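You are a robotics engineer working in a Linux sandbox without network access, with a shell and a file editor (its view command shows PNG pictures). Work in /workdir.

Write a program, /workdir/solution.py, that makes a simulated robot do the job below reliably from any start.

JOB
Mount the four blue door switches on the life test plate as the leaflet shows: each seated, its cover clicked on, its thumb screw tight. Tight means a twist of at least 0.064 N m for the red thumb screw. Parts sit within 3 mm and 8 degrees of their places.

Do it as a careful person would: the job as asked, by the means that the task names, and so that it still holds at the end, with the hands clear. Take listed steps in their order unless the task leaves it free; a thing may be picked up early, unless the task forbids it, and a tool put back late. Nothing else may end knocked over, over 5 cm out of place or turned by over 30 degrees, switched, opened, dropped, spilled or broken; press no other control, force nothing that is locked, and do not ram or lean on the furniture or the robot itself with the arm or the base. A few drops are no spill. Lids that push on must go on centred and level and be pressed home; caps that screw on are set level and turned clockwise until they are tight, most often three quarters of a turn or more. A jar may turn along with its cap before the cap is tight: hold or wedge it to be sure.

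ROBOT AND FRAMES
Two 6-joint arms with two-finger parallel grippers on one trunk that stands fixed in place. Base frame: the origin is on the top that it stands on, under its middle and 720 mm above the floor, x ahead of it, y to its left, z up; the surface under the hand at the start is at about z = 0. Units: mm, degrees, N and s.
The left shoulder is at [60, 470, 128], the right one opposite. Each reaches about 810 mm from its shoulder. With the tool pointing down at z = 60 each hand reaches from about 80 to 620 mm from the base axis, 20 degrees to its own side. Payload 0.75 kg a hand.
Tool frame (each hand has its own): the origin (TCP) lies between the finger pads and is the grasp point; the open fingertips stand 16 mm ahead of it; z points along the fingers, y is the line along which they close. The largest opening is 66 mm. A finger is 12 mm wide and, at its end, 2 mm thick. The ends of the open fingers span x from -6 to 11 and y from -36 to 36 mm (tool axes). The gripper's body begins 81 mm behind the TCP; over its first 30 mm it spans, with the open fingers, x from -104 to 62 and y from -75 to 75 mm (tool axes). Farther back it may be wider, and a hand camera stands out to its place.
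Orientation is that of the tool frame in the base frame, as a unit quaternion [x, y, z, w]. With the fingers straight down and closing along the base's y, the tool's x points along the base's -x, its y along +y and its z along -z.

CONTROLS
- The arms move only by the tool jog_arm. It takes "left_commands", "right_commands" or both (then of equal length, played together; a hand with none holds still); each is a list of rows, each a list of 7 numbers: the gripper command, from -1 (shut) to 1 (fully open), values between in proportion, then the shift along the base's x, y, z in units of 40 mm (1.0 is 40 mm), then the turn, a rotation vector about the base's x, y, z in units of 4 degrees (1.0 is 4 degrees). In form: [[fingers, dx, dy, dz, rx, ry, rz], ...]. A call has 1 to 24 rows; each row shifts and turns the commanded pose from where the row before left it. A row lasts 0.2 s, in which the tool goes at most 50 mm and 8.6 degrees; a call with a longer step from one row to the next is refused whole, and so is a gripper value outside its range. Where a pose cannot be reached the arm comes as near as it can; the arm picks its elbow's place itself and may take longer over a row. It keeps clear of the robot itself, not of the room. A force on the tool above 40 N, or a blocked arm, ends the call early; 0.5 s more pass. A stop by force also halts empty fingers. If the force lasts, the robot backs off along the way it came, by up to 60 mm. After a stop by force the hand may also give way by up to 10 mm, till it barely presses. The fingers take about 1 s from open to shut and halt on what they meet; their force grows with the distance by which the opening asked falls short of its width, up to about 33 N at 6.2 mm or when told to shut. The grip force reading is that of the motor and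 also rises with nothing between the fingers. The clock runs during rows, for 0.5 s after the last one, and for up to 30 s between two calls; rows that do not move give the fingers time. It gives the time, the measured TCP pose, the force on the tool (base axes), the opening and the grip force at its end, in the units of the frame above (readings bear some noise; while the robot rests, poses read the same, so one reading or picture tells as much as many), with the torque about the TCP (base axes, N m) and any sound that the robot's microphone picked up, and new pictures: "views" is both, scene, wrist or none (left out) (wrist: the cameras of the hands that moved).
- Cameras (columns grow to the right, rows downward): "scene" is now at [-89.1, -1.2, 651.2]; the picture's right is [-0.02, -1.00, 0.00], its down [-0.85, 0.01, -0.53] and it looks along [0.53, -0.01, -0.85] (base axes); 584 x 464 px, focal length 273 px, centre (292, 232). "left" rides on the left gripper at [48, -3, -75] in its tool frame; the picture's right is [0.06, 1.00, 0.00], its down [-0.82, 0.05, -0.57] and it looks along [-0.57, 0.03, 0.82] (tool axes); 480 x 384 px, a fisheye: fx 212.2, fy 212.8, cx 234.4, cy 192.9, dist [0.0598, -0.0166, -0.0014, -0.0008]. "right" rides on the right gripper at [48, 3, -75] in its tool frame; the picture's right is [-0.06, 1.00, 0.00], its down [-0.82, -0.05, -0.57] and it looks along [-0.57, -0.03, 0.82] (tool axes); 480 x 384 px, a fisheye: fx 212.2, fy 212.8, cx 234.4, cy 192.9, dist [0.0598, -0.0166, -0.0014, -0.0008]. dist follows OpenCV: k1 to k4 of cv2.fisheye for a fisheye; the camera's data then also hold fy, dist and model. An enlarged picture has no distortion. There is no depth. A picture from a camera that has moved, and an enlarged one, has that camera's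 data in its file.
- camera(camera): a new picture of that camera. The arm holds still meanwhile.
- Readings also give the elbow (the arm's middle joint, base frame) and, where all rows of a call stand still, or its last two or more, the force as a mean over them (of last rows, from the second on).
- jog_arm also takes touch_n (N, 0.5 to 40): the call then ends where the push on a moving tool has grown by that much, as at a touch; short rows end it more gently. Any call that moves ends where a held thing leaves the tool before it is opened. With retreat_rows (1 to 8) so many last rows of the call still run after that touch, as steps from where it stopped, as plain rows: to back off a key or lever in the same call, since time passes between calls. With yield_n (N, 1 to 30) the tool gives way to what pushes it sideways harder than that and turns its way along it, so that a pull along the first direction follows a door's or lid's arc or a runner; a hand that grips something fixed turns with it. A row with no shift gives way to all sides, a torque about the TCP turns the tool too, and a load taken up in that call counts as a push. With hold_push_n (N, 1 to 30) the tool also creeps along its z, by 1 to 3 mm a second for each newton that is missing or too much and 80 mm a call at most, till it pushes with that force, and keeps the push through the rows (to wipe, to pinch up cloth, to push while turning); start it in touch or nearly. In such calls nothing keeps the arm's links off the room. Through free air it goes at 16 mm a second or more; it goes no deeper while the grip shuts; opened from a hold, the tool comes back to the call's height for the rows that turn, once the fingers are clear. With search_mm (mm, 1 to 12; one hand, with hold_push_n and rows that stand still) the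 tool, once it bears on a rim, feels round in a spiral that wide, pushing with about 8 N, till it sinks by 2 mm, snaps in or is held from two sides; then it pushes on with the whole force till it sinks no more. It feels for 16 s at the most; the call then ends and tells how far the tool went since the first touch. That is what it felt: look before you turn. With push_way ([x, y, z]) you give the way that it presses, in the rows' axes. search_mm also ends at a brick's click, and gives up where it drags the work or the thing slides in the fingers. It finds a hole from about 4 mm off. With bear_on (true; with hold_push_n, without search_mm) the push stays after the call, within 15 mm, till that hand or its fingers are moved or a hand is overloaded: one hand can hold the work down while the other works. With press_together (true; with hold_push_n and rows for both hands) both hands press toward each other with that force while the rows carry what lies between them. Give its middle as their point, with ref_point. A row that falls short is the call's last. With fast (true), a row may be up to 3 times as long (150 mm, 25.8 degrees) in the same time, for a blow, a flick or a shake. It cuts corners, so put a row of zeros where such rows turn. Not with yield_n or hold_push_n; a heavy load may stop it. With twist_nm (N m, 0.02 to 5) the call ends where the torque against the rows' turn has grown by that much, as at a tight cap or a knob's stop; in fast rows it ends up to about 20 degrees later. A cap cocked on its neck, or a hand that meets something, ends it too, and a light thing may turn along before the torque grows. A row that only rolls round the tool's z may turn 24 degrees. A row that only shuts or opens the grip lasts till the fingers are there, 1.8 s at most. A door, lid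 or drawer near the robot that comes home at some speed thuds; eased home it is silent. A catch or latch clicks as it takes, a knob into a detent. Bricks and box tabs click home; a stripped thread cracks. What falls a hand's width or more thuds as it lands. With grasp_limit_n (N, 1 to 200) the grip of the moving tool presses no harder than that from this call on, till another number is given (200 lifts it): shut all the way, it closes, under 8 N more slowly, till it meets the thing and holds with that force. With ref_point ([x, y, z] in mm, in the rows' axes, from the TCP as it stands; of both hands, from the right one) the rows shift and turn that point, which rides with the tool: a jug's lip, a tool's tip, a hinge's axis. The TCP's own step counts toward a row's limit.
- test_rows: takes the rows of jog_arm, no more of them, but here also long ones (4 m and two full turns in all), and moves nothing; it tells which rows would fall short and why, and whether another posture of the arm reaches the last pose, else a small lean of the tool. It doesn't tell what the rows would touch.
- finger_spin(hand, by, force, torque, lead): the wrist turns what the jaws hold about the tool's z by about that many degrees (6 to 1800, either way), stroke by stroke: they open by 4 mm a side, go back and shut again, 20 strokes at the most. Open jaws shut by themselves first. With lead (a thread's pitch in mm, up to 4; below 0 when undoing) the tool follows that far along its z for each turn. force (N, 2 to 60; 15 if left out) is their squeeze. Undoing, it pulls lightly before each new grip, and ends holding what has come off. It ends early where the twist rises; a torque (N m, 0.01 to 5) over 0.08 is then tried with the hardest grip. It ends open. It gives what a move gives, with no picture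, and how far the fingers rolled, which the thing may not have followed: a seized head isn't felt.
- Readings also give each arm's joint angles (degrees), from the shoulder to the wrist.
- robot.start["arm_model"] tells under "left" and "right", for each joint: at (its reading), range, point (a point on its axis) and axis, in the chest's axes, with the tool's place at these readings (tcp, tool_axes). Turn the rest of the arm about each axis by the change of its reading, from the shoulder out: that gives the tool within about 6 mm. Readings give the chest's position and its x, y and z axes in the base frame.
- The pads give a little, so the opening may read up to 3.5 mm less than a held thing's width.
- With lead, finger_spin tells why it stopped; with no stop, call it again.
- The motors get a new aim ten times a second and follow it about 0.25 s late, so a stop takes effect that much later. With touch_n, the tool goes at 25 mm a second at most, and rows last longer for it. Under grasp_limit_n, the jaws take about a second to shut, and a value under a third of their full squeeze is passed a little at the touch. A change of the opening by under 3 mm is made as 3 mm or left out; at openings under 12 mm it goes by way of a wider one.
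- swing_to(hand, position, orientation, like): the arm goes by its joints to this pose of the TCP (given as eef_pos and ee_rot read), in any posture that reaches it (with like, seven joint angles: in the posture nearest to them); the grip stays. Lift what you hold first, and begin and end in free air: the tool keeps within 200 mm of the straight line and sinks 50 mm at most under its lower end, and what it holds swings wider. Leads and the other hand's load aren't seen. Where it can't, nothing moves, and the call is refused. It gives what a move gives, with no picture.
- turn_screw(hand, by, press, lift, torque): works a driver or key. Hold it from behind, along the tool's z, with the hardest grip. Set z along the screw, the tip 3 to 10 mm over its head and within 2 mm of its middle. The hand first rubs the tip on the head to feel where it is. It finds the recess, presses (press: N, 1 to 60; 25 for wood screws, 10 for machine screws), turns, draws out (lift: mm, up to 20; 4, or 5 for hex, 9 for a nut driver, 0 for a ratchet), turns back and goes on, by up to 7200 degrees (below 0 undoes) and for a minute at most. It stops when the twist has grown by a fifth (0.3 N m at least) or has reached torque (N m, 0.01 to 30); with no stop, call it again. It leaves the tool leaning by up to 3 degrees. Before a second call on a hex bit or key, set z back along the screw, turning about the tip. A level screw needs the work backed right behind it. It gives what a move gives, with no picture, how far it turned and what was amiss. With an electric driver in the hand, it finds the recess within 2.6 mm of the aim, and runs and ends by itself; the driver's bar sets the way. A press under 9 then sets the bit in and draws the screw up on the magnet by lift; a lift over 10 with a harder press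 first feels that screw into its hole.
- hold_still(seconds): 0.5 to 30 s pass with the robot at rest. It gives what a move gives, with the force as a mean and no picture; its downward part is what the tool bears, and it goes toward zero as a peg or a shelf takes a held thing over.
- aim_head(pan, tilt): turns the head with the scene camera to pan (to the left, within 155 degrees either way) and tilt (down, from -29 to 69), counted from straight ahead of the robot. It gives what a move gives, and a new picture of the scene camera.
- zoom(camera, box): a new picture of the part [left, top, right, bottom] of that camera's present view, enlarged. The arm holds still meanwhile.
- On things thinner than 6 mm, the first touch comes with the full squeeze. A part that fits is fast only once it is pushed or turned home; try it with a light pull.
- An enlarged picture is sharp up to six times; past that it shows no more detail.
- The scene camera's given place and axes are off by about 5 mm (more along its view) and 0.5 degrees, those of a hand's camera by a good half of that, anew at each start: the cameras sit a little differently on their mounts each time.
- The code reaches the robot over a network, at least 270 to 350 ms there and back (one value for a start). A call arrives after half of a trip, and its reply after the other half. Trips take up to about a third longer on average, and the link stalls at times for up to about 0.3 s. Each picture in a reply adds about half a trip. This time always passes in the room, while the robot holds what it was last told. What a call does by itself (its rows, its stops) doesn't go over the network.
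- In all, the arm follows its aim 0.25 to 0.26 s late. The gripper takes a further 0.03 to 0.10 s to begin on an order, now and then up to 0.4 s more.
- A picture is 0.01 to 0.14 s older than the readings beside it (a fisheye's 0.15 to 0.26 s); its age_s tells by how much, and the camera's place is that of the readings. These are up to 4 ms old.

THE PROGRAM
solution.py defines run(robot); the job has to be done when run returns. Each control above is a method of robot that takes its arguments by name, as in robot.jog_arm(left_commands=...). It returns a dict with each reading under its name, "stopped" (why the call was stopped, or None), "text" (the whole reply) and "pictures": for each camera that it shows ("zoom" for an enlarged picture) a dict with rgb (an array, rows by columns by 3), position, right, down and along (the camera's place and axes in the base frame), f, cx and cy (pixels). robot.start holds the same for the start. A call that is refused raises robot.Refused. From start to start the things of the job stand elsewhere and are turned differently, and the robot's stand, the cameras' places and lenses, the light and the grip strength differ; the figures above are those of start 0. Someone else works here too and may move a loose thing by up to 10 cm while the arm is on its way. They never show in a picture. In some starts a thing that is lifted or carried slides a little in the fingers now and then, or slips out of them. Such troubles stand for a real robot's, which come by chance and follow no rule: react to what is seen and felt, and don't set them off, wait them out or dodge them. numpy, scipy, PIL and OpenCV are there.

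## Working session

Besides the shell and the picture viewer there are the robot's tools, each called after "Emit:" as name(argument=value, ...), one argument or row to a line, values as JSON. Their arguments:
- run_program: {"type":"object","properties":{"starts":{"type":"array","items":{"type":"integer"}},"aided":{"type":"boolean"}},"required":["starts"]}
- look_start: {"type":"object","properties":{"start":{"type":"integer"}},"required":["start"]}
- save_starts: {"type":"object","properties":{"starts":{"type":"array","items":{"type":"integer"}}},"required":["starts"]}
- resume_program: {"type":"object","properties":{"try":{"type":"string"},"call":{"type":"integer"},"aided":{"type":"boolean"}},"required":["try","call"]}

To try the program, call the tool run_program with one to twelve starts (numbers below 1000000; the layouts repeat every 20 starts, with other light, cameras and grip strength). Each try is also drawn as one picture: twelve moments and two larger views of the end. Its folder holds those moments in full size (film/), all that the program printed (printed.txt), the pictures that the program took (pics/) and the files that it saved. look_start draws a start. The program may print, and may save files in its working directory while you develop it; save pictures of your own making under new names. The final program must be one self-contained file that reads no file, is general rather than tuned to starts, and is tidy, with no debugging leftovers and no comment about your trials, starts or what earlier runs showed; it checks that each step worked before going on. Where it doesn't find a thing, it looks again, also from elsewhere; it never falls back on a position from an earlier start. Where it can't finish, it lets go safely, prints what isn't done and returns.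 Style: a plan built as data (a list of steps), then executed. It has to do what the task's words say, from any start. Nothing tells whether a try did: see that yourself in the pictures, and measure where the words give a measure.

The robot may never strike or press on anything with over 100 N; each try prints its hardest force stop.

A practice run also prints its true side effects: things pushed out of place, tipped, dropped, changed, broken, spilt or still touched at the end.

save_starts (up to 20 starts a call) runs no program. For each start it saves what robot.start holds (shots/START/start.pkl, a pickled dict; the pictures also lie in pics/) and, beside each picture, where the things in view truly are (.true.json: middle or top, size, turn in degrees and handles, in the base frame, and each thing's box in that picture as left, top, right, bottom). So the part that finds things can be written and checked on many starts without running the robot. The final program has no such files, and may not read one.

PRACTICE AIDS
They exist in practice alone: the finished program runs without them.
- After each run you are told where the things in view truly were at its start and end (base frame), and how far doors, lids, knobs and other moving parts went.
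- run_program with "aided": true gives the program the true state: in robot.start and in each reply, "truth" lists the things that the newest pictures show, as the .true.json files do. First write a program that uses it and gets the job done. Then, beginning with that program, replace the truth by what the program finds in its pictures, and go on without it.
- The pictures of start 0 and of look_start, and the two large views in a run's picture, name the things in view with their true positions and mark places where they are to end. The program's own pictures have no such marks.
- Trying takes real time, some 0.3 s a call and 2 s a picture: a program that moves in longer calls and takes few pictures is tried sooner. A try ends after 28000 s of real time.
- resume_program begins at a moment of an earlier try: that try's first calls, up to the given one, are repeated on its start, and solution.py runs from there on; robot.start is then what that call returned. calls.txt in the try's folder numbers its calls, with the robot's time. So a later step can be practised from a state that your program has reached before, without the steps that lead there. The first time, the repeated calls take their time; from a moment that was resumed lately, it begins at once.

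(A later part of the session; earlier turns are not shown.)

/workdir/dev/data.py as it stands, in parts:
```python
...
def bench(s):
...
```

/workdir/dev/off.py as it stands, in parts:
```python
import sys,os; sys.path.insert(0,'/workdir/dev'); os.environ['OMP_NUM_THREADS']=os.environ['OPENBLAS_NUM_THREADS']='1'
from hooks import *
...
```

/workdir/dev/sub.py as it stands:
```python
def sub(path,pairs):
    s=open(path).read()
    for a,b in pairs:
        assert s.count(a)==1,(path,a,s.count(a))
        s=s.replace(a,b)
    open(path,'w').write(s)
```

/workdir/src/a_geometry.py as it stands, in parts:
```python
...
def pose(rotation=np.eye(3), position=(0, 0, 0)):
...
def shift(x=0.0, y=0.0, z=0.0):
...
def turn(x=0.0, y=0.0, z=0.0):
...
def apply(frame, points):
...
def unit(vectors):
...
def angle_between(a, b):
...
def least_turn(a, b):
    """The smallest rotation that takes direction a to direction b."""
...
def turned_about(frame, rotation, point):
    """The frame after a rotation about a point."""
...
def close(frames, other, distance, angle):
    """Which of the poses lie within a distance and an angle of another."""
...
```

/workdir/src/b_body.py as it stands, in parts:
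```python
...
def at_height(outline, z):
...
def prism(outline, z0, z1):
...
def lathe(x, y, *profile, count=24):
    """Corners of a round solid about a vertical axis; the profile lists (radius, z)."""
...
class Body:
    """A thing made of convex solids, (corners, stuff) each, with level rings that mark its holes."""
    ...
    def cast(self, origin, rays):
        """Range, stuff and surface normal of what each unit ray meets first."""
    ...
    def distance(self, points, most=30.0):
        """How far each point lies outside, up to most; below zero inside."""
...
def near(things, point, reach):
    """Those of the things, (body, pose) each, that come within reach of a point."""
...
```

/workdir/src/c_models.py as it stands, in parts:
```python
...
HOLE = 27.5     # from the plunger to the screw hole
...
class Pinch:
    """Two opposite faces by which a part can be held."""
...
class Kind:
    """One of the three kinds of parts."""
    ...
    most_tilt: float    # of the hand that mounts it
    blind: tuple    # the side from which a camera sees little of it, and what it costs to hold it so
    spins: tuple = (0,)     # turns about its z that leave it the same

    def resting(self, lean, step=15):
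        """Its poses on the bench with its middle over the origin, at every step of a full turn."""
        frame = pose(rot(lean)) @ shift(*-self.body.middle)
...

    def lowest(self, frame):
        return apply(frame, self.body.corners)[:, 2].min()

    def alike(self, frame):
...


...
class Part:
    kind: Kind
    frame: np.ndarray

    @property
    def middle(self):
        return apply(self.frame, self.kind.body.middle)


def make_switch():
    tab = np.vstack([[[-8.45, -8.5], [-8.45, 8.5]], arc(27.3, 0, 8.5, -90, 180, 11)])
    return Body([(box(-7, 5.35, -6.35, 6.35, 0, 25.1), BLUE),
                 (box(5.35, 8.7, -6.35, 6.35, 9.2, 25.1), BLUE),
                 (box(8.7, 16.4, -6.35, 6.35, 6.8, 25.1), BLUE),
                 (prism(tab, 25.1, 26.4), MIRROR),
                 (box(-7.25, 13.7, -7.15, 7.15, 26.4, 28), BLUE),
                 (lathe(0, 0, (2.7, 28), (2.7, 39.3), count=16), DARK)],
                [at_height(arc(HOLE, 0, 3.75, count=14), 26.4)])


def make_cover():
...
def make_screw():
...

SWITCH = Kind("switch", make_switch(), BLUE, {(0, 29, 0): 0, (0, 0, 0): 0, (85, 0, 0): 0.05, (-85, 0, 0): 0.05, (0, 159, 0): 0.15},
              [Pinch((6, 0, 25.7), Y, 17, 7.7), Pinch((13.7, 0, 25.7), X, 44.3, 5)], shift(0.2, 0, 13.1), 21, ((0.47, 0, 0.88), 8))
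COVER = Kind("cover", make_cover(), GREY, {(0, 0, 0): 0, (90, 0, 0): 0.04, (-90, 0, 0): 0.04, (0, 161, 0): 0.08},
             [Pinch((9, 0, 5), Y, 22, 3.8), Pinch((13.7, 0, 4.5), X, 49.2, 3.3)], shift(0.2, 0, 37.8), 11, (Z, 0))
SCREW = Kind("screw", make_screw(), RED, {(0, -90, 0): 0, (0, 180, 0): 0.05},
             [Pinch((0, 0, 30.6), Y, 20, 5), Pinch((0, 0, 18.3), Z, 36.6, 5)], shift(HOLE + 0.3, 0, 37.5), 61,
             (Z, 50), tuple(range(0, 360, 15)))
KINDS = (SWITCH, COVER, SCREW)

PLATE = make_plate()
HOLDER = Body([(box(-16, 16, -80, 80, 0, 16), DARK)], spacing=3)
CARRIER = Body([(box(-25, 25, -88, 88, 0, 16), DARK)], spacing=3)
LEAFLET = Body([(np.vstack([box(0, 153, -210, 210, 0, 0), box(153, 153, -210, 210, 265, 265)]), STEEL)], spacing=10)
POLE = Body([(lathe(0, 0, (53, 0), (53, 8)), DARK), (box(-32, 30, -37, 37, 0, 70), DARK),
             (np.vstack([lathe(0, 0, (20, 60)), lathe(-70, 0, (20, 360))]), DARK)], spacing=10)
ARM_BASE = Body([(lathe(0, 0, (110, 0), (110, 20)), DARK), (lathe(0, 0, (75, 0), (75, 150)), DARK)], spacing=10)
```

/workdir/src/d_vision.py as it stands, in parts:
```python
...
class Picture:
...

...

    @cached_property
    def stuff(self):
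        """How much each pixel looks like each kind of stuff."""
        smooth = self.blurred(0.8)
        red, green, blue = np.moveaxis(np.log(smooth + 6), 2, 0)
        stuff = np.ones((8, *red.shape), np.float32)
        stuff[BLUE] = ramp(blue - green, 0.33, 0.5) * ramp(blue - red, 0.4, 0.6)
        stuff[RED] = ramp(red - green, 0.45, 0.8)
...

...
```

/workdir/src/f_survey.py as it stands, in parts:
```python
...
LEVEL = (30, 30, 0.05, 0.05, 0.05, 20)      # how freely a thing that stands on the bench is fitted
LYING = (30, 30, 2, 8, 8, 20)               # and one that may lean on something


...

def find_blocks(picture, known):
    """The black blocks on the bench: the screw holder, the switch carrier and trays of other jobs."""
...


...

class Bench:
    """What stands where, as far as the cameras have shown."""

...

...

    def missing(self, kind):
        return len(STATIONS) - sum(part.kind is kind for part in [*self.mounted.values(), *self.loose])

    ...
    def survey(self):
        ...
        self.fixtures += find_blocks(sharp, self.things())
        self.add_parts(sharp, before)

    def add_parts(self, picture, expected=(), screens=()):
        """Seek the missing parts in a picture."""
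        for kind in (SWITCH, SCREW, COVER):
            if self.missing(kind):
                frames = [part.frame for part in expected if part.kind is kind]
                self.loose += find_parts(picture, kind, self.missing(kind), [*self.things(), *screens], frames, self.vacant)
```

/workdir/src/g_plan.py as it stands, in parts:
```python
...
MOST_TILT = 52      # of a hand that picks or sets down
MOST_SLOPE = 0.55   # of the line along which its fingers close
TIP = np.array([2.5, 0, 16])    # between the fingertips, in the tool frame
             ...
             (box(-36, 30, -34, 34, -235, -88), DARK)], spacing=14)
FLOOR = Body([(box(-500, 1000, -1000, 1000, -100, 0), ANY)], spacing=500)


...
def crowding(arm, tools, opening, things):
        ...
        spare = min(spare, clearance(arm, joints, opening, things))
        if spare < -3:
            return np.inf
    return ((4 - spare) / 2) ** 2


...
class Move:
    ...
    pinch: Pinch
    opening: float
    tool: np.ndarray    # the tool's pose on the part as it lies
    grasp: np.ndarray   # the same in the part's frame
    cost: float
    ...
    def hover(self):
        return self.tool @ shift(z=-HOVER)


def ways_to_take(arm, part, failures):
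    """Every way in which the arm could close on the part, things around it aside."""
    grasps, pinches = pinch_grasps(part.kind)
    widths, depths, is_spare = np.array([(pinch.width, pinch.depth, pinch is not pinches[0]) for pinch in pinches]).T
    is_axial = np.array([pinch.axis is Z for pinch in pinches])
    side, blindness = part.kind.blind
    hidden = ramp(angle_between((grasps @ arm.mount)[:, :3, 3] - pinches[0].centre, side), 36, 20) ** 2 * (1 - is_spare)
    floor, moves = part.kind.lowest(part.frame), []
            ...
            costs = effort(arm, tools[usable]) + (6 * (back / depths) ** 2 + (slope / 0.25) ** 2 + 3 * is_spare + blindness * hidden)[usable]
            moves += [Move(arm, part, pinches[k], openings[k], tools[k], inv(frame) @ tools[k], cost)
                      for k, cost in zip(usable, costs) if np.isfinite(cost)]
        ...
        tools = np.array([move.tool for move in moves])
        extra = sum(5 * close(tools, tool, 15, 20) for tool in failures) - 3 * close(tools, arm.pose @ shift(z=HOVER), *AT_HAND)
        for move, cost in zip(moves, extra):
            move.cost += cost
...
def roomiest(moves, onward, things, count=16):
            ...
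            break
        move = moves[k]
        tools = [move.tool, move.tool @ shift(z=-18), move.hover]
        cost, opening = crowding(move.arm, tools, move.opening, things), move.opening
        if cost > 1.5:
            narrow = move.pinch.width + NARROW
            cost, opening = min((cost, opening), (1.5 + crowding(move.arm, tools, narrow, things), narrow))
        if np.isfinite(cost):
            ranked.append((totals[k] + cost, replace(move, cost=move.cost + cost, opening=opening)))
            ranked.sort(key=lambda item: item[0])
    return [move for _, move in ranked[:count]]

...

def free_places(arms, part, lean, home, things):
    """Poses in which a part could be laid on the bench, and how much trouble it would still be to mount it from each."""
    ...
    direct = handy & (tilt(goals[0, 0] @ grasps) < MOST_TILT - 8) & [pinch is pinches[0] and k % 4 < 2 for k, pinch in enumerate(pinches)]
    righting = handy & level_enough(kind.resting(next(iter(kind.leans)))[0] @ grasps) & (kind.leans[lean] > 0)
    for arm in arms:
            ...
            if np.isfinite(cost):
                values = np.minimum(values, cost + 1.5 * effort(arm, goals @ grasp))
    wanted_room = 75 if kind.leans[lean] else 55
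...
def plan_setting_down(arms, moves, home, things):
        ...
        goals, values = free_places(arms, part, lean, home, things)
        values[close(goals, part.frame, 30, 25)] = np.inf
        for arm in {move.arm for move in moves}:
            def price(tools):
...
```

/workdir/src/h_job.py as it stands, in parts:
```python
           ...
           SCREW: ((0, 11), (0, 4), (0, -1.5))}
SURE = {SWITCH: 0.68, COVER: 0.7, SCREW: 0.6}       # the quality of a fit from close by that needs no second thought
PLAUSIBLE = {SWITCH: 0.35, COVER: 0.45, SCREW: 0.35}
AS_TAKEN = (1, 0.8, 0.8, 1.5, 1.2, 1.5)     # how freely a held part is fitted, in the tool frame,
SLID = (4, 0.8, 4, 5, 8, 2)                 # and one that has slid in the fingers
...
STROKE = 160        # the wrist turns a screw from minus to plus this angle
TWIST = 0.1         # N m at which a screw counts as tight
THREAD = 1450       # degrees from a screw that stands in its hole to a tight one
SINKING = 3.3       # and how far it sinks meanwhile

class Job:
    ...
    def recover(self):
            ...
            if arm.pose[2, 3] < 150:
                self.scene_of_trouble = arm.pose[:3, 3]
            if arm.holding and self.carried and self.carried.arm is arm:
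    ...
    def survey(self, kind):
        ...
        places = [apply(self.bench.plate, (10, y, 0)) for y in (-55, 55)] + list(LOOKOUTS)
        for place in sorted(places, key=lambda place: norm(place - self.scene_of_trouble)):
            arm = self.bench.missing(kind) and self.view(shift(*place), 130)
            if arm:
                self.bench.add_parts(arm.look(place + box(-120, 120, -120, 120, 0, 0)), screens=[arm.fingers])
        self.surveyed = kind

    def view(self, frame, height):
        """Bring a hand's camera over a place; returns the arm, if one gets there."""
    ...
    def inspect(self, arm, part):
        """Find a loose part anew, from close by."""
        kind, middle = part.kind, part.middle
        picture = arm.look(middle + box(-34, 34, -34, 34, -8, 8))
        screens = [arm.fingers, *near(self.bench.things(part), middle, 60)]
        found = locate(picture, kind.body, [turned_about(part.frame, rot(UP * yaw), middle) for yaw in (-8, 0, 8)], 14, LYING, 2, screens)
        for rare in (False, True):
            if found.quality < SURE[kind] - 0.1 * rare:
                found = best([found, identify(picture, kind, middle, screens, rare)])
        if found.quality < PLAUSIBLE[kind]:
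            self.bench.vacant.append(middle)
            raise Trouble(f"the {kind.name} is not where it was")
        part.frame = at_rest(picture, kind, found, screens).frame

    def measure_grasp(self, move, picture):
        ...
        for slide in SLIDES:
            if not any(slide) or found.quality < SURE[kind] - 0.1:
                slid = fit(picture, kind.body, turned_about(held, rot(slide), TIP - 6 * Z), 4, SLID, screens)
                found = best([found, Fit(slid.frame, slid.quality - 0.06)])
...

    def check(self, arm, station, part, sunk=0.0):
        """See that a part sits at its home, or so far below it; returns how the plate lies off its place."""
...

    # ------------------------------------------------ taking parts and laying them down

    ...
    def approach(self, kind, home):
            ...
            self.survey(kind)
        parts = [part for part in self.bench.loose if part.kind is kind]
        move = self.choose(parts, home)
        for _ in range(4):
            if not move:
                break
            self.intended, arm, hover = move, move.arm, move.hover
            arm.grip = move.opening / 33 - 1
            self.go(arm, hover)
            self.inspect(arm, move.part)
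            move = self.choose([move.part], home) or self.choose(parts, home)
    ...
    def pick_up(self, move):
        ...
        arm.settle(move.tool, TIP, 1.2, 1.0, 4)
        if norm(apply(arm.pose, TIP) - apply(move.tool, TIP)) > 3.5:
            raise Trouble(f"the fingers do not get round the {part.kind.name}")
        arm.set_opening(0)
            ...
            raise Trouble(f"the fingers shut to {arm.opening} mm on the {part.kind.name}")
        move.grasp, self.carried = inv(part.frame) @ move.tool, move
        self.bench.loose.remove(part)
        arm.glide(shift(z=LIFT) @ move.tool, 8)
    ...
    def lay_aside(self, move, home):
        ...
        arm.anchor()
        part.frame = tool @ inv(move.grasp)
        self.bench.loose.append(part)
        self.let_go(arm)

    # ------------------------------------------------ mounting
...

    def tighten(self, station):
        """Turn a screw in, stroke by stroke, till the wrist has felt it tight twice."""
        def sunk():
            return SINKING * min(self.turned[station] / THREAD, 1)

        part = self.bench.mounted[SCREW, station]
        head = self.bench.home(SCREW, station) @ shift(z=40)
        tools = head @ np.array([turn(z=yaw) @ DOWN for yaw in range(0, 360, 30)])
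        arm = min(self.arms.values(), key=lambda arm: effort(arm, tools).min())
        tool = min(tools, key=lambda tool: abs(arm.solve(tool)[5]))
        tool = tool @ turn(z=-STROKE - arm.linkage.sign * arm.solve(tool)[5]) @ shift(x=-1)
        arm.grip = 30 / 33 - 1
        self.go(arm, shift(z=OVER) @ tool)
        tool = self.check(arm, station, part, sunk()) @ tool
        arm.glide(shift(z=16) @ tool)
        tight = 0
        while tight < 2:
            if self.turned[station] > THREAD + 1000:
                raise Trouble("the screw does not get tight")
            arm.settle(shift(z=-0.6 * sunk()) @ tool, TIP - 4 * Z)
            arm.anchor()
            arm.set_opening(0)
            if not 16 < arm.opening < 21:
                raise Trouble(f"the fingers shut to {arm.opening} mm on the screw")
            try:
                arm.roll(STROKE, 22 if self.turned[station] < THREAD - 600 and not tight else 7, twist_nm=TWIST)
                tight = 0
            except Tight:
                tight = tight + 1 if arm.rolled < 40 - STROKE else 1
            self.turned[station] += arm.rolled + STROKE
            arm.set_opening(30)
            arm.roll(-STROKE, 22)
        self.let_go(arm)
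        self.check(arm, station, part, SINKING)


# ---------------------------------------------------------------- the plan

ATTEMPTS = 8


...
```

View /tmp/m.png

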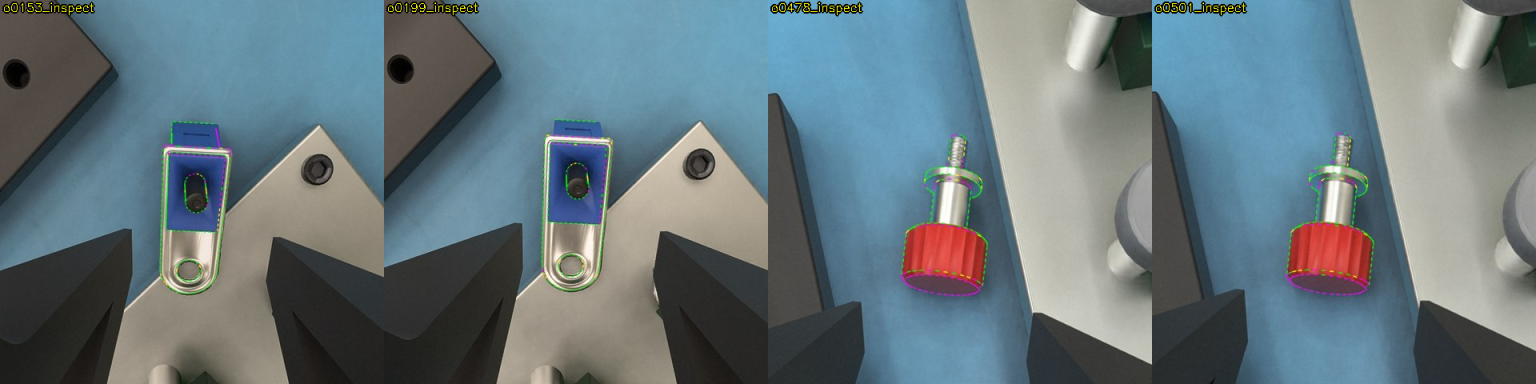

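```bash
sleep 200; cat /tmp/fit6.txt
```

```text
0.6047921740955071
0.3 0.6627272793696193 {'x0': -7, 'x1': 5.35, 'w': 6.65, 'z0': 0.9, 'x3': 16.4, 'z3': 6.8, 't0': -8.45, 'tx': 27.3, 'tz0': 24.8, 'tz1': 27.0, 'b0': -7.25, 'b1': 13.4, 'bw': 7.15, 'bz': 28, 'pr': 2.7, 'pz': 39.3, 'hr': 3.45, 'tw': 8.5}
0.2 0.6743219040678384 {'x0': -6.8, 'x1': 5.35, 'w': 6.65, 'z0': 0.9, 'x3': 16.4, 'z3': 6.8, 't0': -8.25, 'tx': 27.3, 'tz0': 24.8, 'tz1': 27.0, 'b0': -7.25, 'b1': 13.4, 'bw': 7.15, 'bz': 28, 'pr': 2.7, 'pz': 39.1, 'hr': 3.45, 'tw': 8.5}
0.15 0.6756166141025094 {'x0': -6.8, 'x1': 5.35, 'w': 6.65, 'z0': 1.05, 'x3': 16.4, 'z3': 6.8, 't0': -8.25, 'tx': 27.3, 'tz0': 24.8, 'tz1': 27.0, 'b0': -7.25, 'b1': 13.4, 'bw': 7.15, 'bz': 28, 'pr': 2.7, 'pz': 39.1, 'hr': 3.45, 'tw': 8.5}
```

```bash
cd /workdir && cp -r src /workdir/snap/src_before_034 && cat > /tmp/e1.py <<'E'
import sys; sys.path.insert(0,'/workdir/dev')
from sub import sub
sub('/workdir/src/c_models.py',[
('''    tab = np.vstack([[[-8.45, -8.5], [-8.45, 8.5]], arc(27.3, 0, 8.5, -90, 180, 11)])
    return Body([(box(-7, 5.35, -6.35, 6.35, 0, 25.1), BLUE),
                 (box(5.35, 8.7, -6.35, 6.35, 9.2, 25.1), BLUE),
                 (box(8.7, 16.4, -6.35, 6.35, 6.8, 25.1), BLUE),
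                 (prism(tab, 25.1, 26.4), MIRROR),
                 (box(-7.25, 13.7, -7.15, 7.15, 26.4, 28), BLUE),
                 (lathe(0, 0, (2.7, 28), (2.7, 39.3), count=16), DARK)],
                [at_height(arc(HOLE, 0, 3.75, count=14), 26.4)])
''','''    tab = np.vstack([[[-8.25, -8.5], [-8.25, 8.5]], arc(27.3, 0, 8.5, -90, 180, 11)])
    return Body([(box(-6.8, 5.35, -6.65, 6.65, 0, 23.8), BLUE),
                 (box(5.35, 8.7, -6.65, 6.65, 8.2, 23.8), BLUE),
                 (box(8.7, 16.4, -6.65, 6.65, 5.8, 23.8), BLUE),
                 (prism(tab, 23.8, 26), MIRROR),
                 (box(-7.25, 13.4, -7.15, 7.15, 26, 27), BLUE),
                 (lathe(0, 0, (2.7, 27), (2.7, 38.1), count=16), DARK)],
                [at_height(arc(HOLE, 0, 3.45, count=14), 26)])
'''),
('''{(0, 29, 0): 0, (0, 0, 0): 0, (85, 0, 0): 0.05, (-85, 0, 0): 0.05, (0, 159, 0): 0.15},
              [Pinch((6, 0, 25.7), Y, 17, 7.7), Pinch((13.7, 0, 25.7), X, 44.3, 5)], shift(0.2, 0, 13.1), 21,''',
'''{(0, 29, 0): 0, (0, 0, 0): 0.01, (85, 0, 0): 0.05, (-85, 0, 0): 0.05, (0, 159, 0): 0.15},
              [Pinch((6, 0, 24.9), Y, 17, 7.7), Pinch((13.8, 0, 24.9), X, 44.1, 5)], shift(0.2, 0, 14.3), 21,'''),
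('''    def lowest(self, frame):''','''    @cached_property
    def tumbled(self):
        """Poses with its middle at the origin, turned every which way."""
        turns = Rotation.random(1200 if len(self.spins) == 1 else 300, random_state=0).as_matrix()
        return np.array([pose(rotation) for rotation in turns]) @ shift(*-self.body.middle)

    def lowest(self, frame):'''),
('''    frame: np.ndarray

    @property
    def middle(self):
        return apply(self.frame, self.kind.body.middle)
''','''    frame: np.ndarray
    laid: tuple = ()    # the poses in which it has been laid down

    @property
    def middle(self):
        return apply(self.frame, self.kind.body.middle)

    def overlaps(self, other, eye):
        """Whether it shows to an eye largely in the same place as another part."""
        rays = unit(apply(self.frame, self.kind.body.points[::4]) - eye)
        return np.isfinite(other.kind.body.cast(apply(inv(other.frame), eye), rays @ other.frame[:3, :3])[0]).mean() > 0.3
'''),
])
s=open('/workdir/src/f_survey.py').read()
a=s.index('def find_blocks'); b=s.index('class Bench:')
s=s[:a]+'''def dark_patches(picture, known):
    """Black oblongs on the bench that are none of the known things, as (pose, width, length)."""
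    small = picture.halved()
    dark = (small.shade < 0.55) & (small.stuff[BLUE:DARK].max(0) < 0.5) & ~small.covered(known)
    dark = cv2.morphologyEx(dark.astype(np.uint8), cv2.MORPH_OPEN, np.ones((5, 5)))
    for contour in cv2.findContours(dark, cv2.RETR_EXTERNAL, cv2.CHAIN_APPROX_SIMPLE)[0]:
        outline = np.array([small.on_level(pixel, 12)[:2] for pixel in contour[:, 0]], np.float32)
        middle, (width, length), yaw = cv2.minAreaRect(outline)
        if width > length:
            width, length, yaw = length, width, yaw + 90
        if width > 18 and length > 70 and small.holds(contour[:, 0]).all():
            yield shift(*middle) @ turn(z=yaw), width, length


def find_blocks(picture, known):
    """The black blocks on the bench: the screw holder, the switch carrier and the trays of other jobs."""
    blocks, patches = [], list(dark_patches(picture, known))
    for body in (HOLDER, CARRIER):
        fits = [locate(picture, body, [guess @ turn(z=yaw) for yaw in (-6, -3, 0, 3, 6)], 16 + abs(2 * body.high[1] - length) / 2, keep=2)
                for guess, _, length in patches if abs(2 * body.high[1] - length) < 70]
        if fits and best(fits).quality > 0.55:
            blocks.append((body, best(fits).frame))
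    trays = dark_patches(picture, known + blocks)
    return blocks + [(Body([(box(-width / 2, width / 2, -length / 2, length / 2, 0, 30), DARK)]), frame)
                     for frame, width, length in trays if width > 40]


def likely_places(picture, kind, known):
    """Where a picture shows something of a part's colour, apart from the known things."""
    small = picture.halved()
    shown = small.stuff[kind.colour] * ~small.covered(known)
    if kind.colour == GREY:
        shown *= (0.42 < small.shade) & (small.shade < 0.9)
    return spots(small, shown, kind.body.middle[2], 22, 0.45 if kind.colour == GREY else 0.2)


def identify(picture, kind, place, screens, rare):
    """The best fit of a part that lies on the bench about at a place, in one of its usual or of its rare ways."""
    fits = [Fit(shift(*place))]
    for lean, rarity in kind.leans.items():
        if (rarity > 0.02) == rare:
            found = locate(picture, kind.body, shift(*place[:2]) @ kind.resting(lean), 20, LYING, 2, screens)
            fits.append(Fit(found.frame, found.quality - rarity))
    return best(fits)


def perch(eye, place, things):
    """Where a part that shows at a place would come to lie on the things, along the line of sight."""
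    sight = (place - eye) / (place - eye)[2]
    points = place + np.outer(np.arange(84, 9, -2) - place[2], sight)
    room = np.min([body.distance(apply(inv(frame), points)) for body, frame in [*things, (FLOOR, np.eye(4))]], axis=0)
    return points[np.argmax(room < np.r_[np.full(len(room) - 1, 6), np.inf])]


def sighted_at(picture, kind, frame, height):
    """The pose moved along the line of sight till the part's lowest point is at that height."""
    middle = apply(frame, kind.body.middle)
    return shift(*picture.on_level(picture.project(middle), middle[2] + height - kind.lowest(frame)) - middle) @ frame


def at_rest(picture, kind, found, screens):
    """The fit with the part resting squarely on the bench or, where the picture speaks against that, at least not in it."""
    frame = kind.alike(found.frame)[0]
    up = max((frame[:3, :3] @ rot(lean)[2] for lean in kind.leans), key=lambda up: up[2])
    square = turned_about(frame, least_turn(up, UP), apply(frame, kind.body.middle))
    rested = fit(picture, kind.body, sighted_at(picture, kind, square, 0), 1.5, (30, 30, 0.8, 0.4, 0.4, 20), screens)
    if rested.quality > found.quality - 0.06:
        return Fit(rested.frame, found.quality)
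    return Fit(sighted_at(picture, kind, frame, max(kind.lowest(frame), -0.5)), found.quality)


def recognise(picture, kind, place, things, fingers, expected=()):
    """The best fit of a part in a close picture: as expected, or else resting on the bench, or else fallen onto something."""
    things = near(things, place, 70)
    screens = [fingers, *things]
    found = locate(picture, kind.body, expected, 14, LYING, 2, screens) if expected else Fit(shift(*place))
    for rare in (False, True):
        if found.quality < kind.sure - 0.08 * rare:
            found = best([found, identify(picture, kind, place, screens, rare)])
    if found.quality < kind.sure - 0.08:
        fallen = locate(picture, kind.body, shift(*perch(picture.frame[:3, 3], place, things)) @ kind.tumbled, 22, FALLEN, 12, screens)
        fallen = fit(picture, kind.body, fallen.frame, 2, FALLEN, screens)
        found = best([found, Fit(fallen.frame, fallen.quality - 0.06)])
    return at_rest(picture, kind, found, screens)


def find_parts(picture, kind, count, known, expected, vacant):
    """Up to count loose parts of a kind among the known things; the expected poses are tried first."""
    sure, least = (0.62, 0.5) if kind.colour == GREY else (0.6, 0.3)
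    places = likely_places(picture, kind, [thing for thing in known if thing[0] is not PLATE])[:count + 12]
    fits = [locate(picture, kind.body, [frame], 5, (30, 30, 0.3, 3, 3, 20), 1, near(known, frame[:3, 3], 60)) for frame in expected]

    def chosen(threshold):
        parts = []
        for found in sorted(fits, key=lambda found: -found.quality):
            part = Part(kind, found.frame)
            doubted = any(norm(part.middle - place) < 12 for place in vacant)
            if found.quality > (sure if doubted else threshold) and not any(part.overlaps(other, picture.frame[:3, 3]) for other in parts):
                parts.append(part)
        return parts[:count]

    for rare, place in itertools.product((False, True), places):
        parts = chosen(sure)
        if len(parts) < count and all(norm(part.middle - place) > 24 for part in parts):
            fits.append(identify(picture, kind, place, near(known, place, 50), rare))
    return chosen(least)


'''+s[b:]
open('/workdir/src/f_survey.py','w').write(s)
sub('/workdir/src/f_survey.py',[
('''LYING = (30, 30, 2, 8, 8, 20)               # and one that may lean on something
''','''LYING = (30, 30, 2, 8, 8, 20)               # one that may lean on something
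FALLEN = (30, 30, 10, 20, 20, 20)           # and one that may lie on top of something
'''),
('''        self.add_parts(sharp, before)

    def add_parts(self, picture, expected=(), screens=()):
        """Seek the missing parts in a picture."""
        for kind in (SWITCH, SCREW, COVER):
            if self.missing(kind):
                frames = [part.frame for part in expected if part.kind is kind]
                self.loose += find_parts(picture, kind, self.missing(kind), [*self.things(), *screens], frames, self.vacant)
''','''        for kind in (SWITCH, SCREW, COVER):
            if self.missing(kind):
                expected = [part.frame for part in before if part.kind is kind]
                self.loose += find_parts(sharp, kind, self.missing(kind), self.things(), expected, self.vacant)
'''),
('''    def missing(self, kind):
''','''    def is_on_plate(self, part):
        return (np.abs(apply(inv(self.plate), part.middle) - PLATE.middle) < (PLATE.high - PLATE.low) / 2)[:2].all()

    def missing(self, kind):
'''),
])
sub('/workdir/src/c_models.py',[
('''    blind: tuple    # the side from which a camera sees little of it, and what it costs to hold it so
    spins: tuple = (0,)     # turns about its z that leave it the same
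''','''    blind: tuple        # the side from which a camera sees little of it, and what it costs to hold it so
    sure: float         # the quality of a fit from close by that needs no second thought,
    plausible: float    # and the least that is believed
    spins: tuple = (0,)     # turns about its z that leave it the same
'''),
('''ARM_BASE = Body(''','''FLOOR = Body([(box(-500, 1000, -1000, 1000, -100, 0), ANY)], spacing=500)
ARM_BASE = Body('''),
])
s=open('/workdir/src/c_models.py').read()
a=s.index('SWITCH = Kind('); b=s.index('KINDS = ')
s=s[:a]+'''SWITCH = Kind("switch", make_switch(), BLUE,
              leans={(0, 29, 0): 0, (0, 0, 0): 0.01, (85, 0, 0): 0.05, (-85, 0, 0): 0.05, (0, 159, 0): 0.15},
              pinches=[Pinch((6, 0, 24.9), Y, 17, 7.7), Pinch((13.8, 0, 24.9), X, 44.1, 5)],
              home=shift(0.2, 0, 14.3), most_tilt=21, blind=((0.47, 0, 0.88), 8), sure=0.68, plausible=0.35)
COVER = Kind("cover", make_cover(), GREY,
             leans={(0, 0, 0): 0, (90, 0, 0): 0.04, (-90, 0, 0): 0.04, (0, 161, 0): 0.08},
             pinches=[Pinch((9, 0, 5), Y, 22, 3.8), Pinch((13.7, 0, 4.5), X, 49.2, 3.3)],
             home=shift(0.2, 0, 37.8), most_tilt=11, blind=(Z, 0), sure=0.7, plausible=0.45)
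SCREW = Kind("screw", make_screw(), RED,
             leans={(0, -90, 0): 0, (0, 180, 0): 0.05},
             pinches=[Pinch((0, 0, 30.6), Y, 20, 5), Pinch((0, 0, 18.3), Z, 36.6, 5)],
             home=shift(HOLE + 0.3, 0, 37.5), most_tilt=61, blind=(Z, 50), sure=0.6, plausible=0.33, spins=tuple(range(0, 360, 15)))
'''+s[b:]
open('/workdir/src/c_models.py','w').write(s)

sub('/workdir/src/g_plan.py',[
('''FLOOR = Body([(box(-500, 1000, -1000, 1000, -100, 0), ANY)], spacing=500)
''',''),
('MOST_SLOPE = 0.55 ','MOST_SLOPE = 0.65 '),
('''        if spare < -3:
            return np.inf
    return ((4 - spare) / 2) ** 2
''','''        if spare < -2.5:
            return np.inf
    return ((4 - spare) / 2) ** 2 + 8 * max(0, 0.5 - spare)
'''),
('''    opening: float
    tool: np.ndarray ''','''    opening: float
    depth: float        # how far the fingertips reach past the pinch's centre
    tool: np.ndarray '''),
('''        return self.tool @ shift(z=-HOVER)

''','''        return self.tool @ shift(z=-HOVER)

    def variants(self):
        """The move itself, and as it can be made in tight places: opened less, reaching less far, or to one side."""
        yield self
        for back, aside in itertools.product((0, 0.6 * self.depth) if self.depth > 3 else (0,), (0, 2.5, -2.5)):
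            yield replace(self, opening=self.pinch.width + NARROW, depth=self.depth - back, tool=self.tool @ shift(0, aside, -back),
                          grasp=self.grasp @ shift(z=-back), cost=self.cost + 1.5 + 0.8 * back + abs(aside))

'''),
('Move(arm, part, pinches[k], openings[k], tools[k],','Move(arm, part, pinches[k], openings[k], depths[k] - back[k], tools[k],'),
('''        extra = sum(5 * close(tools, tool, 15, 20) for tool in failures) - 3 * close(tools, arm.pose @ shift(z=HOVER), *AT_HAND)
''','''        extra = sum(8 * close(tools, tool @ turn(z=spin), 20, 25) for tool in failures for spin in (0, 180))
        extra = extra - 3 * close(tools, arm.pose @ shift(z=HOVER), *AT_HAND)
'''),
('''        move = moves[k]
        tools = [move.tool, move.tool @ shift(z=-18), move.hover]
        cost, opening = crowding(move.arm, tools, move.opening, things), move.opening
        if cost > 1.5:
            narrow = move.pinch.width + NARROW
            cost, opening = min((cost, opening), (1.5 + crowding(move.arm, tools, narrow, things), narrow))
        if np.isfinite(cost):
            ranked.append((totals[k] + cost, replace(move, cost=move.cost + cost, opening=opening)))
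            ranked.sort(key=lambda item: item[0])
''','''        chosen = replace(moves[k], cost=np.inf)
        for move in moves[k].variants():
            if move.cost < chosen.cost:
                cost = move.cost + crowding(move.arm, [move.tool, move.tool @ shift(z=-18), move.hover], move.opening, things)
                chosen = replace(move, cost=cost) if cost < chosen.cost else chosen
        if np.isfinite(chosen.cost):
            ranked.append((onward[k] + chosen.cost, chosen))
            ranked.sort(key=lambda item: item[0])
'''),
('''def free_places(arms''','''def headroom(tools, things):
    """What it costs that the wrist comes so near to the tall things in these tool poses."""
    wrists = (tools[..., :3, 3] - 170 * tools[..., :3, 2]).reshape(-1, 3)
    room = np.min([body.distance(apply(inv(frame), wrists), 105) for body, frame in things if body.high[2] > 100], axis=0)
    return (((105 - room) / 12) ** 2).reshape(tools.shape[:-2])


def free_places(arms'''),
('''kind.resting(next(iter(kind.leans)))[0] @ grasps) & (kind.leans[lean] > 0)''','''kind.resting(next(iter(kind.leans)))[0] @ grasps) & (kind.leans[lean] > 0.02)'''),
('cost + 1.5 * effort(arm, goals @ grasp))','cost + 1.5 * effort(arm, goals @ grasp) + headroom(goals @ grasp, things))'),
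('''        values[close(goals, part.frame, 30, 25)] = np.inf
''','''        values += sum(12 * close(goals, frame, 70, 50) for frame in part.laid)
        values[close(goals, part.frame, 30, 25)] = np.inf
'''),
])

sub('/workdir/src/h_job.py',[
('''SURE = {SWITCH: 0.68, COVER: 0.7, SCREW: 0.6}       # the quality of a fit from close by that needs no second thought
PLAUSIBLE = {SWITCH: 0.35, COVER: 0.45, SCREW: 0.35}
''',''),
('TWIST = 0.1         #','TWIST = 0.14        #'),
('THREAD = 1450 ','THREAD = 1440 '),('SINKING = 3.3 ','SINKING = 3.2 '),
('''        for place in sorted(places, key=lambda place: norm(place - self.scene_of_trouble)):
            arm = self.bench.missing(kind) and self.view(shift(*place), 130)
            if arm:
                self.bench.add_parts(arm.look(place + box(-120, 120, -120, 120, 0, 0)), screens=[arm.fingers])
        self.surveyed = kind

''','''        for place in sorted([self.scene_of_trouble, *places], key=lambda place: norm(place - self.scene_of_trouble)):
            arm = self.bench.missing(kind) and self.view(shift(*place), 120)
            if arm:
                self.seek(arm, kind, place)
        self.surveyed = kind

    def seek(self, arm, kind, place):
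        """Look closely at whatever has the colour of a missing part around a place."""
        masks = [(body, frame) for body, frame in self.bench.things() if body is kind.body or body.high[2] > 45]
        picture = arm.look(place + box(-100, 100, -100, 100, 0, 0))
        for spot in likely_places(picture, kind, [arm.fingers, *masks])[:6]:
            if self.bench.missing(kind):
                found = self.look_at(arm, kind, perch(picture.frame[:3, 3], spot, self.bench.things()))
                part = Part(kind, found.frame)
                others = [other for other in [*self.bench.loose, *self.bench.mounted.values()] if other.kind is kind]
                if found.quality > kind.plausible + 0.08 and not any(part.overlaps(other, picture.frame[:3, 3]) for other in others):
                    self.bench.loose.append(part)

    def look_at(self, arm, kind, place, part=None):
        """The best fit of a part about at a place in an enlarged picture of the hand camera."""
        expected = [turned_about(part.frame, rot(UP * yaw), place) for yaw in (-8, 0, 8)] if part else ()
        return recognise(arm.look(place + box(-36, 36, -36, 36, -8, 8)), kind, place, self.bench.things(part), arm.fingers, expected)

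'''),
('''        kind, middle = part.kind, part.middle
        picture = arm.look(middle + box(-34, 34, -34, 34, -8, 8))
        screens = [arm.fingers, *near(self.bench.things(part), middle, 60)]
        found = locate(picture, kind.body, [turned_about(part.frame, rot(UP * yaw), middle) for yaw in (-8, 0, 8)], 14, LYING, 2, screens)
        for rare in (False, True):
            if found.quality < SURE[kind] - 0.1 * rare:
                found = best([found, identify(picture, kind, middle, screens, rare)])
        if found.quality < PLAUSIBLE[kind]:
            self.bench.vacant.append(middle)
            raise Trouble(f"the {kind.name} is not where it was")
        part.frame = at_rest(picture, kind, found, screens).frame
''','''        found = self.look_at(arm, part.kind, part.middle, part)
        if found.quality < part.kind.plausible:
            self.bench.vacant.append(part.middle)
            raise Trouble(f"the {part.kind.name} is not where it was")
        part.frame = found.frame
'''),
('found.quality < SURE[kind] - 0.1:\n                slid','found.quality < kind.sure - 0.1:\n                slid'),
('''        if found.quality < PLAUSIBLE[kind]:
            raise Trouble(f"the {kind.name} does not show in the fingers")''','''        if found.quality < kind.plausible - 0.05:
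            raise Trouble(f"the {kind.name} does not show in the fingers")'''),
('''        parts = [part for part in self.bench.loose if part.kind is kind]
        move = self.choose(parts, home)
''','''        parts = [part for part in self.bench.loose if part.kind is kind]
        parts = list(filter(self.bench.is_on_plate, parts)) or parts
        move = self.choose(parts, home)
        for part in parts:
            arm = not move and self.view(shift(*part.middle), 80)
            if arm:
                self.inspect(arm, part)
                move = self.choose([part], home)
'''),
('''        if norm(apply(arm.pose, TIP) - apply(move.tool, TIP)) > 3.5:
''','''        miss = apply(inv(move.tool) @ arm.pose, TIP) - TIP
        if norm(miss[:2]) > 3.5 or miss[2] < min(-2.5, 2 - move.depth):
'''),
('''        move.grasp, self.carried = inv(part.frame) @ move.tool, move
''','''        move.grasp, self.carried = move.grasp @ shift(miss[0], 0, miss[2]), move
'''),
('''        part.frame = tool @ inv(move.grasp)
        self.bench.loose.append(part)
''','''        part.frame = tool @ inv(move.grasp)
        part.laid += (part.frame,)
        self.bench.loose.append(part)
'''),
('''                self.scene_of_trouble = arm.pose[:3, 3]''','''                self.scene_of_trouble = arm.pose[:3, 3] * (1, 1, 0)'''),
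])
s=open('/workdir/src/h_job.py').read()
a=s.index('    def check(self'); b=s.index('    # ------------------------------------------------ taking parts')
s=s[:a]+'''    def sits(self, arm, station, part):
        """Whether the hand camera shows a part at its home."""
        kind = part.kind
        part.frame = home = self.bench.home(kind, station)
        picture, offset = self.sight(arm, station, [part])
        screens = [arm.fingers, *((body, offset @ frame) for body, frame in near(self.bench.things(), part.middle, 40))]
        found = locate(picture, kind.body, [offset @ home], 6, (3, 3, 3, 5, 5, 5), 1, screens)
        seen = inv(offset) @ found.frame
        miss = apply(seen, kind.body.middle) - part.middle
        angle = angle_between(seen[:3, 2], UP) if kind is SCREW else gap(seen, home)[1]
        return found.quality > kind.plausible and norm(miss[:2]) < 2.8 and -6.5 < miss[2] < 3.2 and angle < 7

    def check(self, arm, station, part):
        """See that a part sits at its home, looking from other sides where one look leaves a doubt."""
        kind = part.kind
        self.bench.mounted.pop((kind, station), None)
        views = (view for height in (70, 100) for view in views_of(arm, part.frame, height, self.bench.things(), 1))
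        while not self.sits(arm, station, part):
            view = next(views, None)
            if view is None:
                raise Trouble(f"the {kind.name} does not sit at its place")
            self.go(arm, view)
        self.bench.mounted[kind, station] = part

'''+s[b:]
a=s.index('    def tighten(self'); b=s.index('# ---------------------------------------------------------------- the plan')
s=s[:a]+'''    def tighten(self, station):
        """Turn a screw in, stroke by stroke, till the wrist has felt it tight twice."""
        head = self.bench.home(SCREW, station) @ shift(z=40)
        tools = head @ np.array([turn(z=yaw) @ DOWN for yaw in range(0, 360, 30)])
        arm = min(self.arms.values(), key=lambda arm: effort(arm, tools).min())
        tool = min(tools, key=lambda tool: abs(arm.solve(tool)[5]))
        tool = tool @ turn(z=-STROKE - arm.linkage.sign * arm.solve(tool)[5]) @ shift(x=-1)
        arm.grip = 30 / 33 - 1
        self.go(arm, shift(z=OVER) @ tool)
        tool = self.sight(arm, station)[1] @ tool
        arm.glide(shift(z=16) @ tool)
        tight = 0
        while tight < 2 and self.turned[station] < THREAD + 1000:
            arm.settle(shift(z=-0.6 * SINKING * min(self.turned[station] / THREAD, 1)) @ tool, TIP - 4 * Z)
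            arm.anchor()
            arm.set_opening(0)
            if not 16 < arm.opening < 21:
                self.let_go(arm)
                self.check(arm, station, self.bench.mounted[SCREW, station])
                raise Trouble("the fingers do not hold the screw's head")
            stopped = self.stroke(arm, station, self.turned[station] > THREAD - 600 or tight)
            tight = 0 if not stopped else tight + 1 if arm.rolled < 45 - STROKE else 1
            arm.set_opening(30)
            arm.roll(-STROKE, 22)
        self.let_go(arm)
        if tight < 2:
            del self.bench.mounted[SCREW, station]
            raise Trouble("the screw does not take its thread")
        if self.turned[station] < THREAD / 2:
            raise Trouble("the screw binds before it is home")

    def stroke(self, arm, station, gently):
        """Turn the held screw as far as the wrist goes; returns whether the twist stopped it."""
        try:
            arm.roll(STROKE, 7 if gently else 22, twist_nm=TWIST)
            return False
        except Tight:
            return True
        finally:
            self.turned[station] += arm.rolled + STROKE


'''+s[b:]
open('/workdir/src/h_job.py','w').write(s)
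E
python3 /tmp/e1.py && grep -n "SURE\|PLAUSIBLE\|add_parts" src/*.py dev/spies.py; grep -h "roll -1" runs/033_*/dev.txt | awk '{d=$6-$4; if (d<300) print int(d)}' | sort -n | tr '\n' ' '
```

```text
dev/spies.py:105:@wrap(Bench,'add_parts')
-158 -149 -12 -10 -9 -9 -9 -9 -8 -8 -7 -7 -6 -6 -6 -6 -5 -5 -5 -5 -5 -3 -3 -2 -2 -1 -1 1 2 3 3 3 4 4 5 5 5 6 6 6 6 6 7 7 8 8 9 9 9 9 11 12 149 153 155 158 158 158 159 160 161 161 162 162 162 163 164 164 165 166 166 173 184 194 195 200 204 
```

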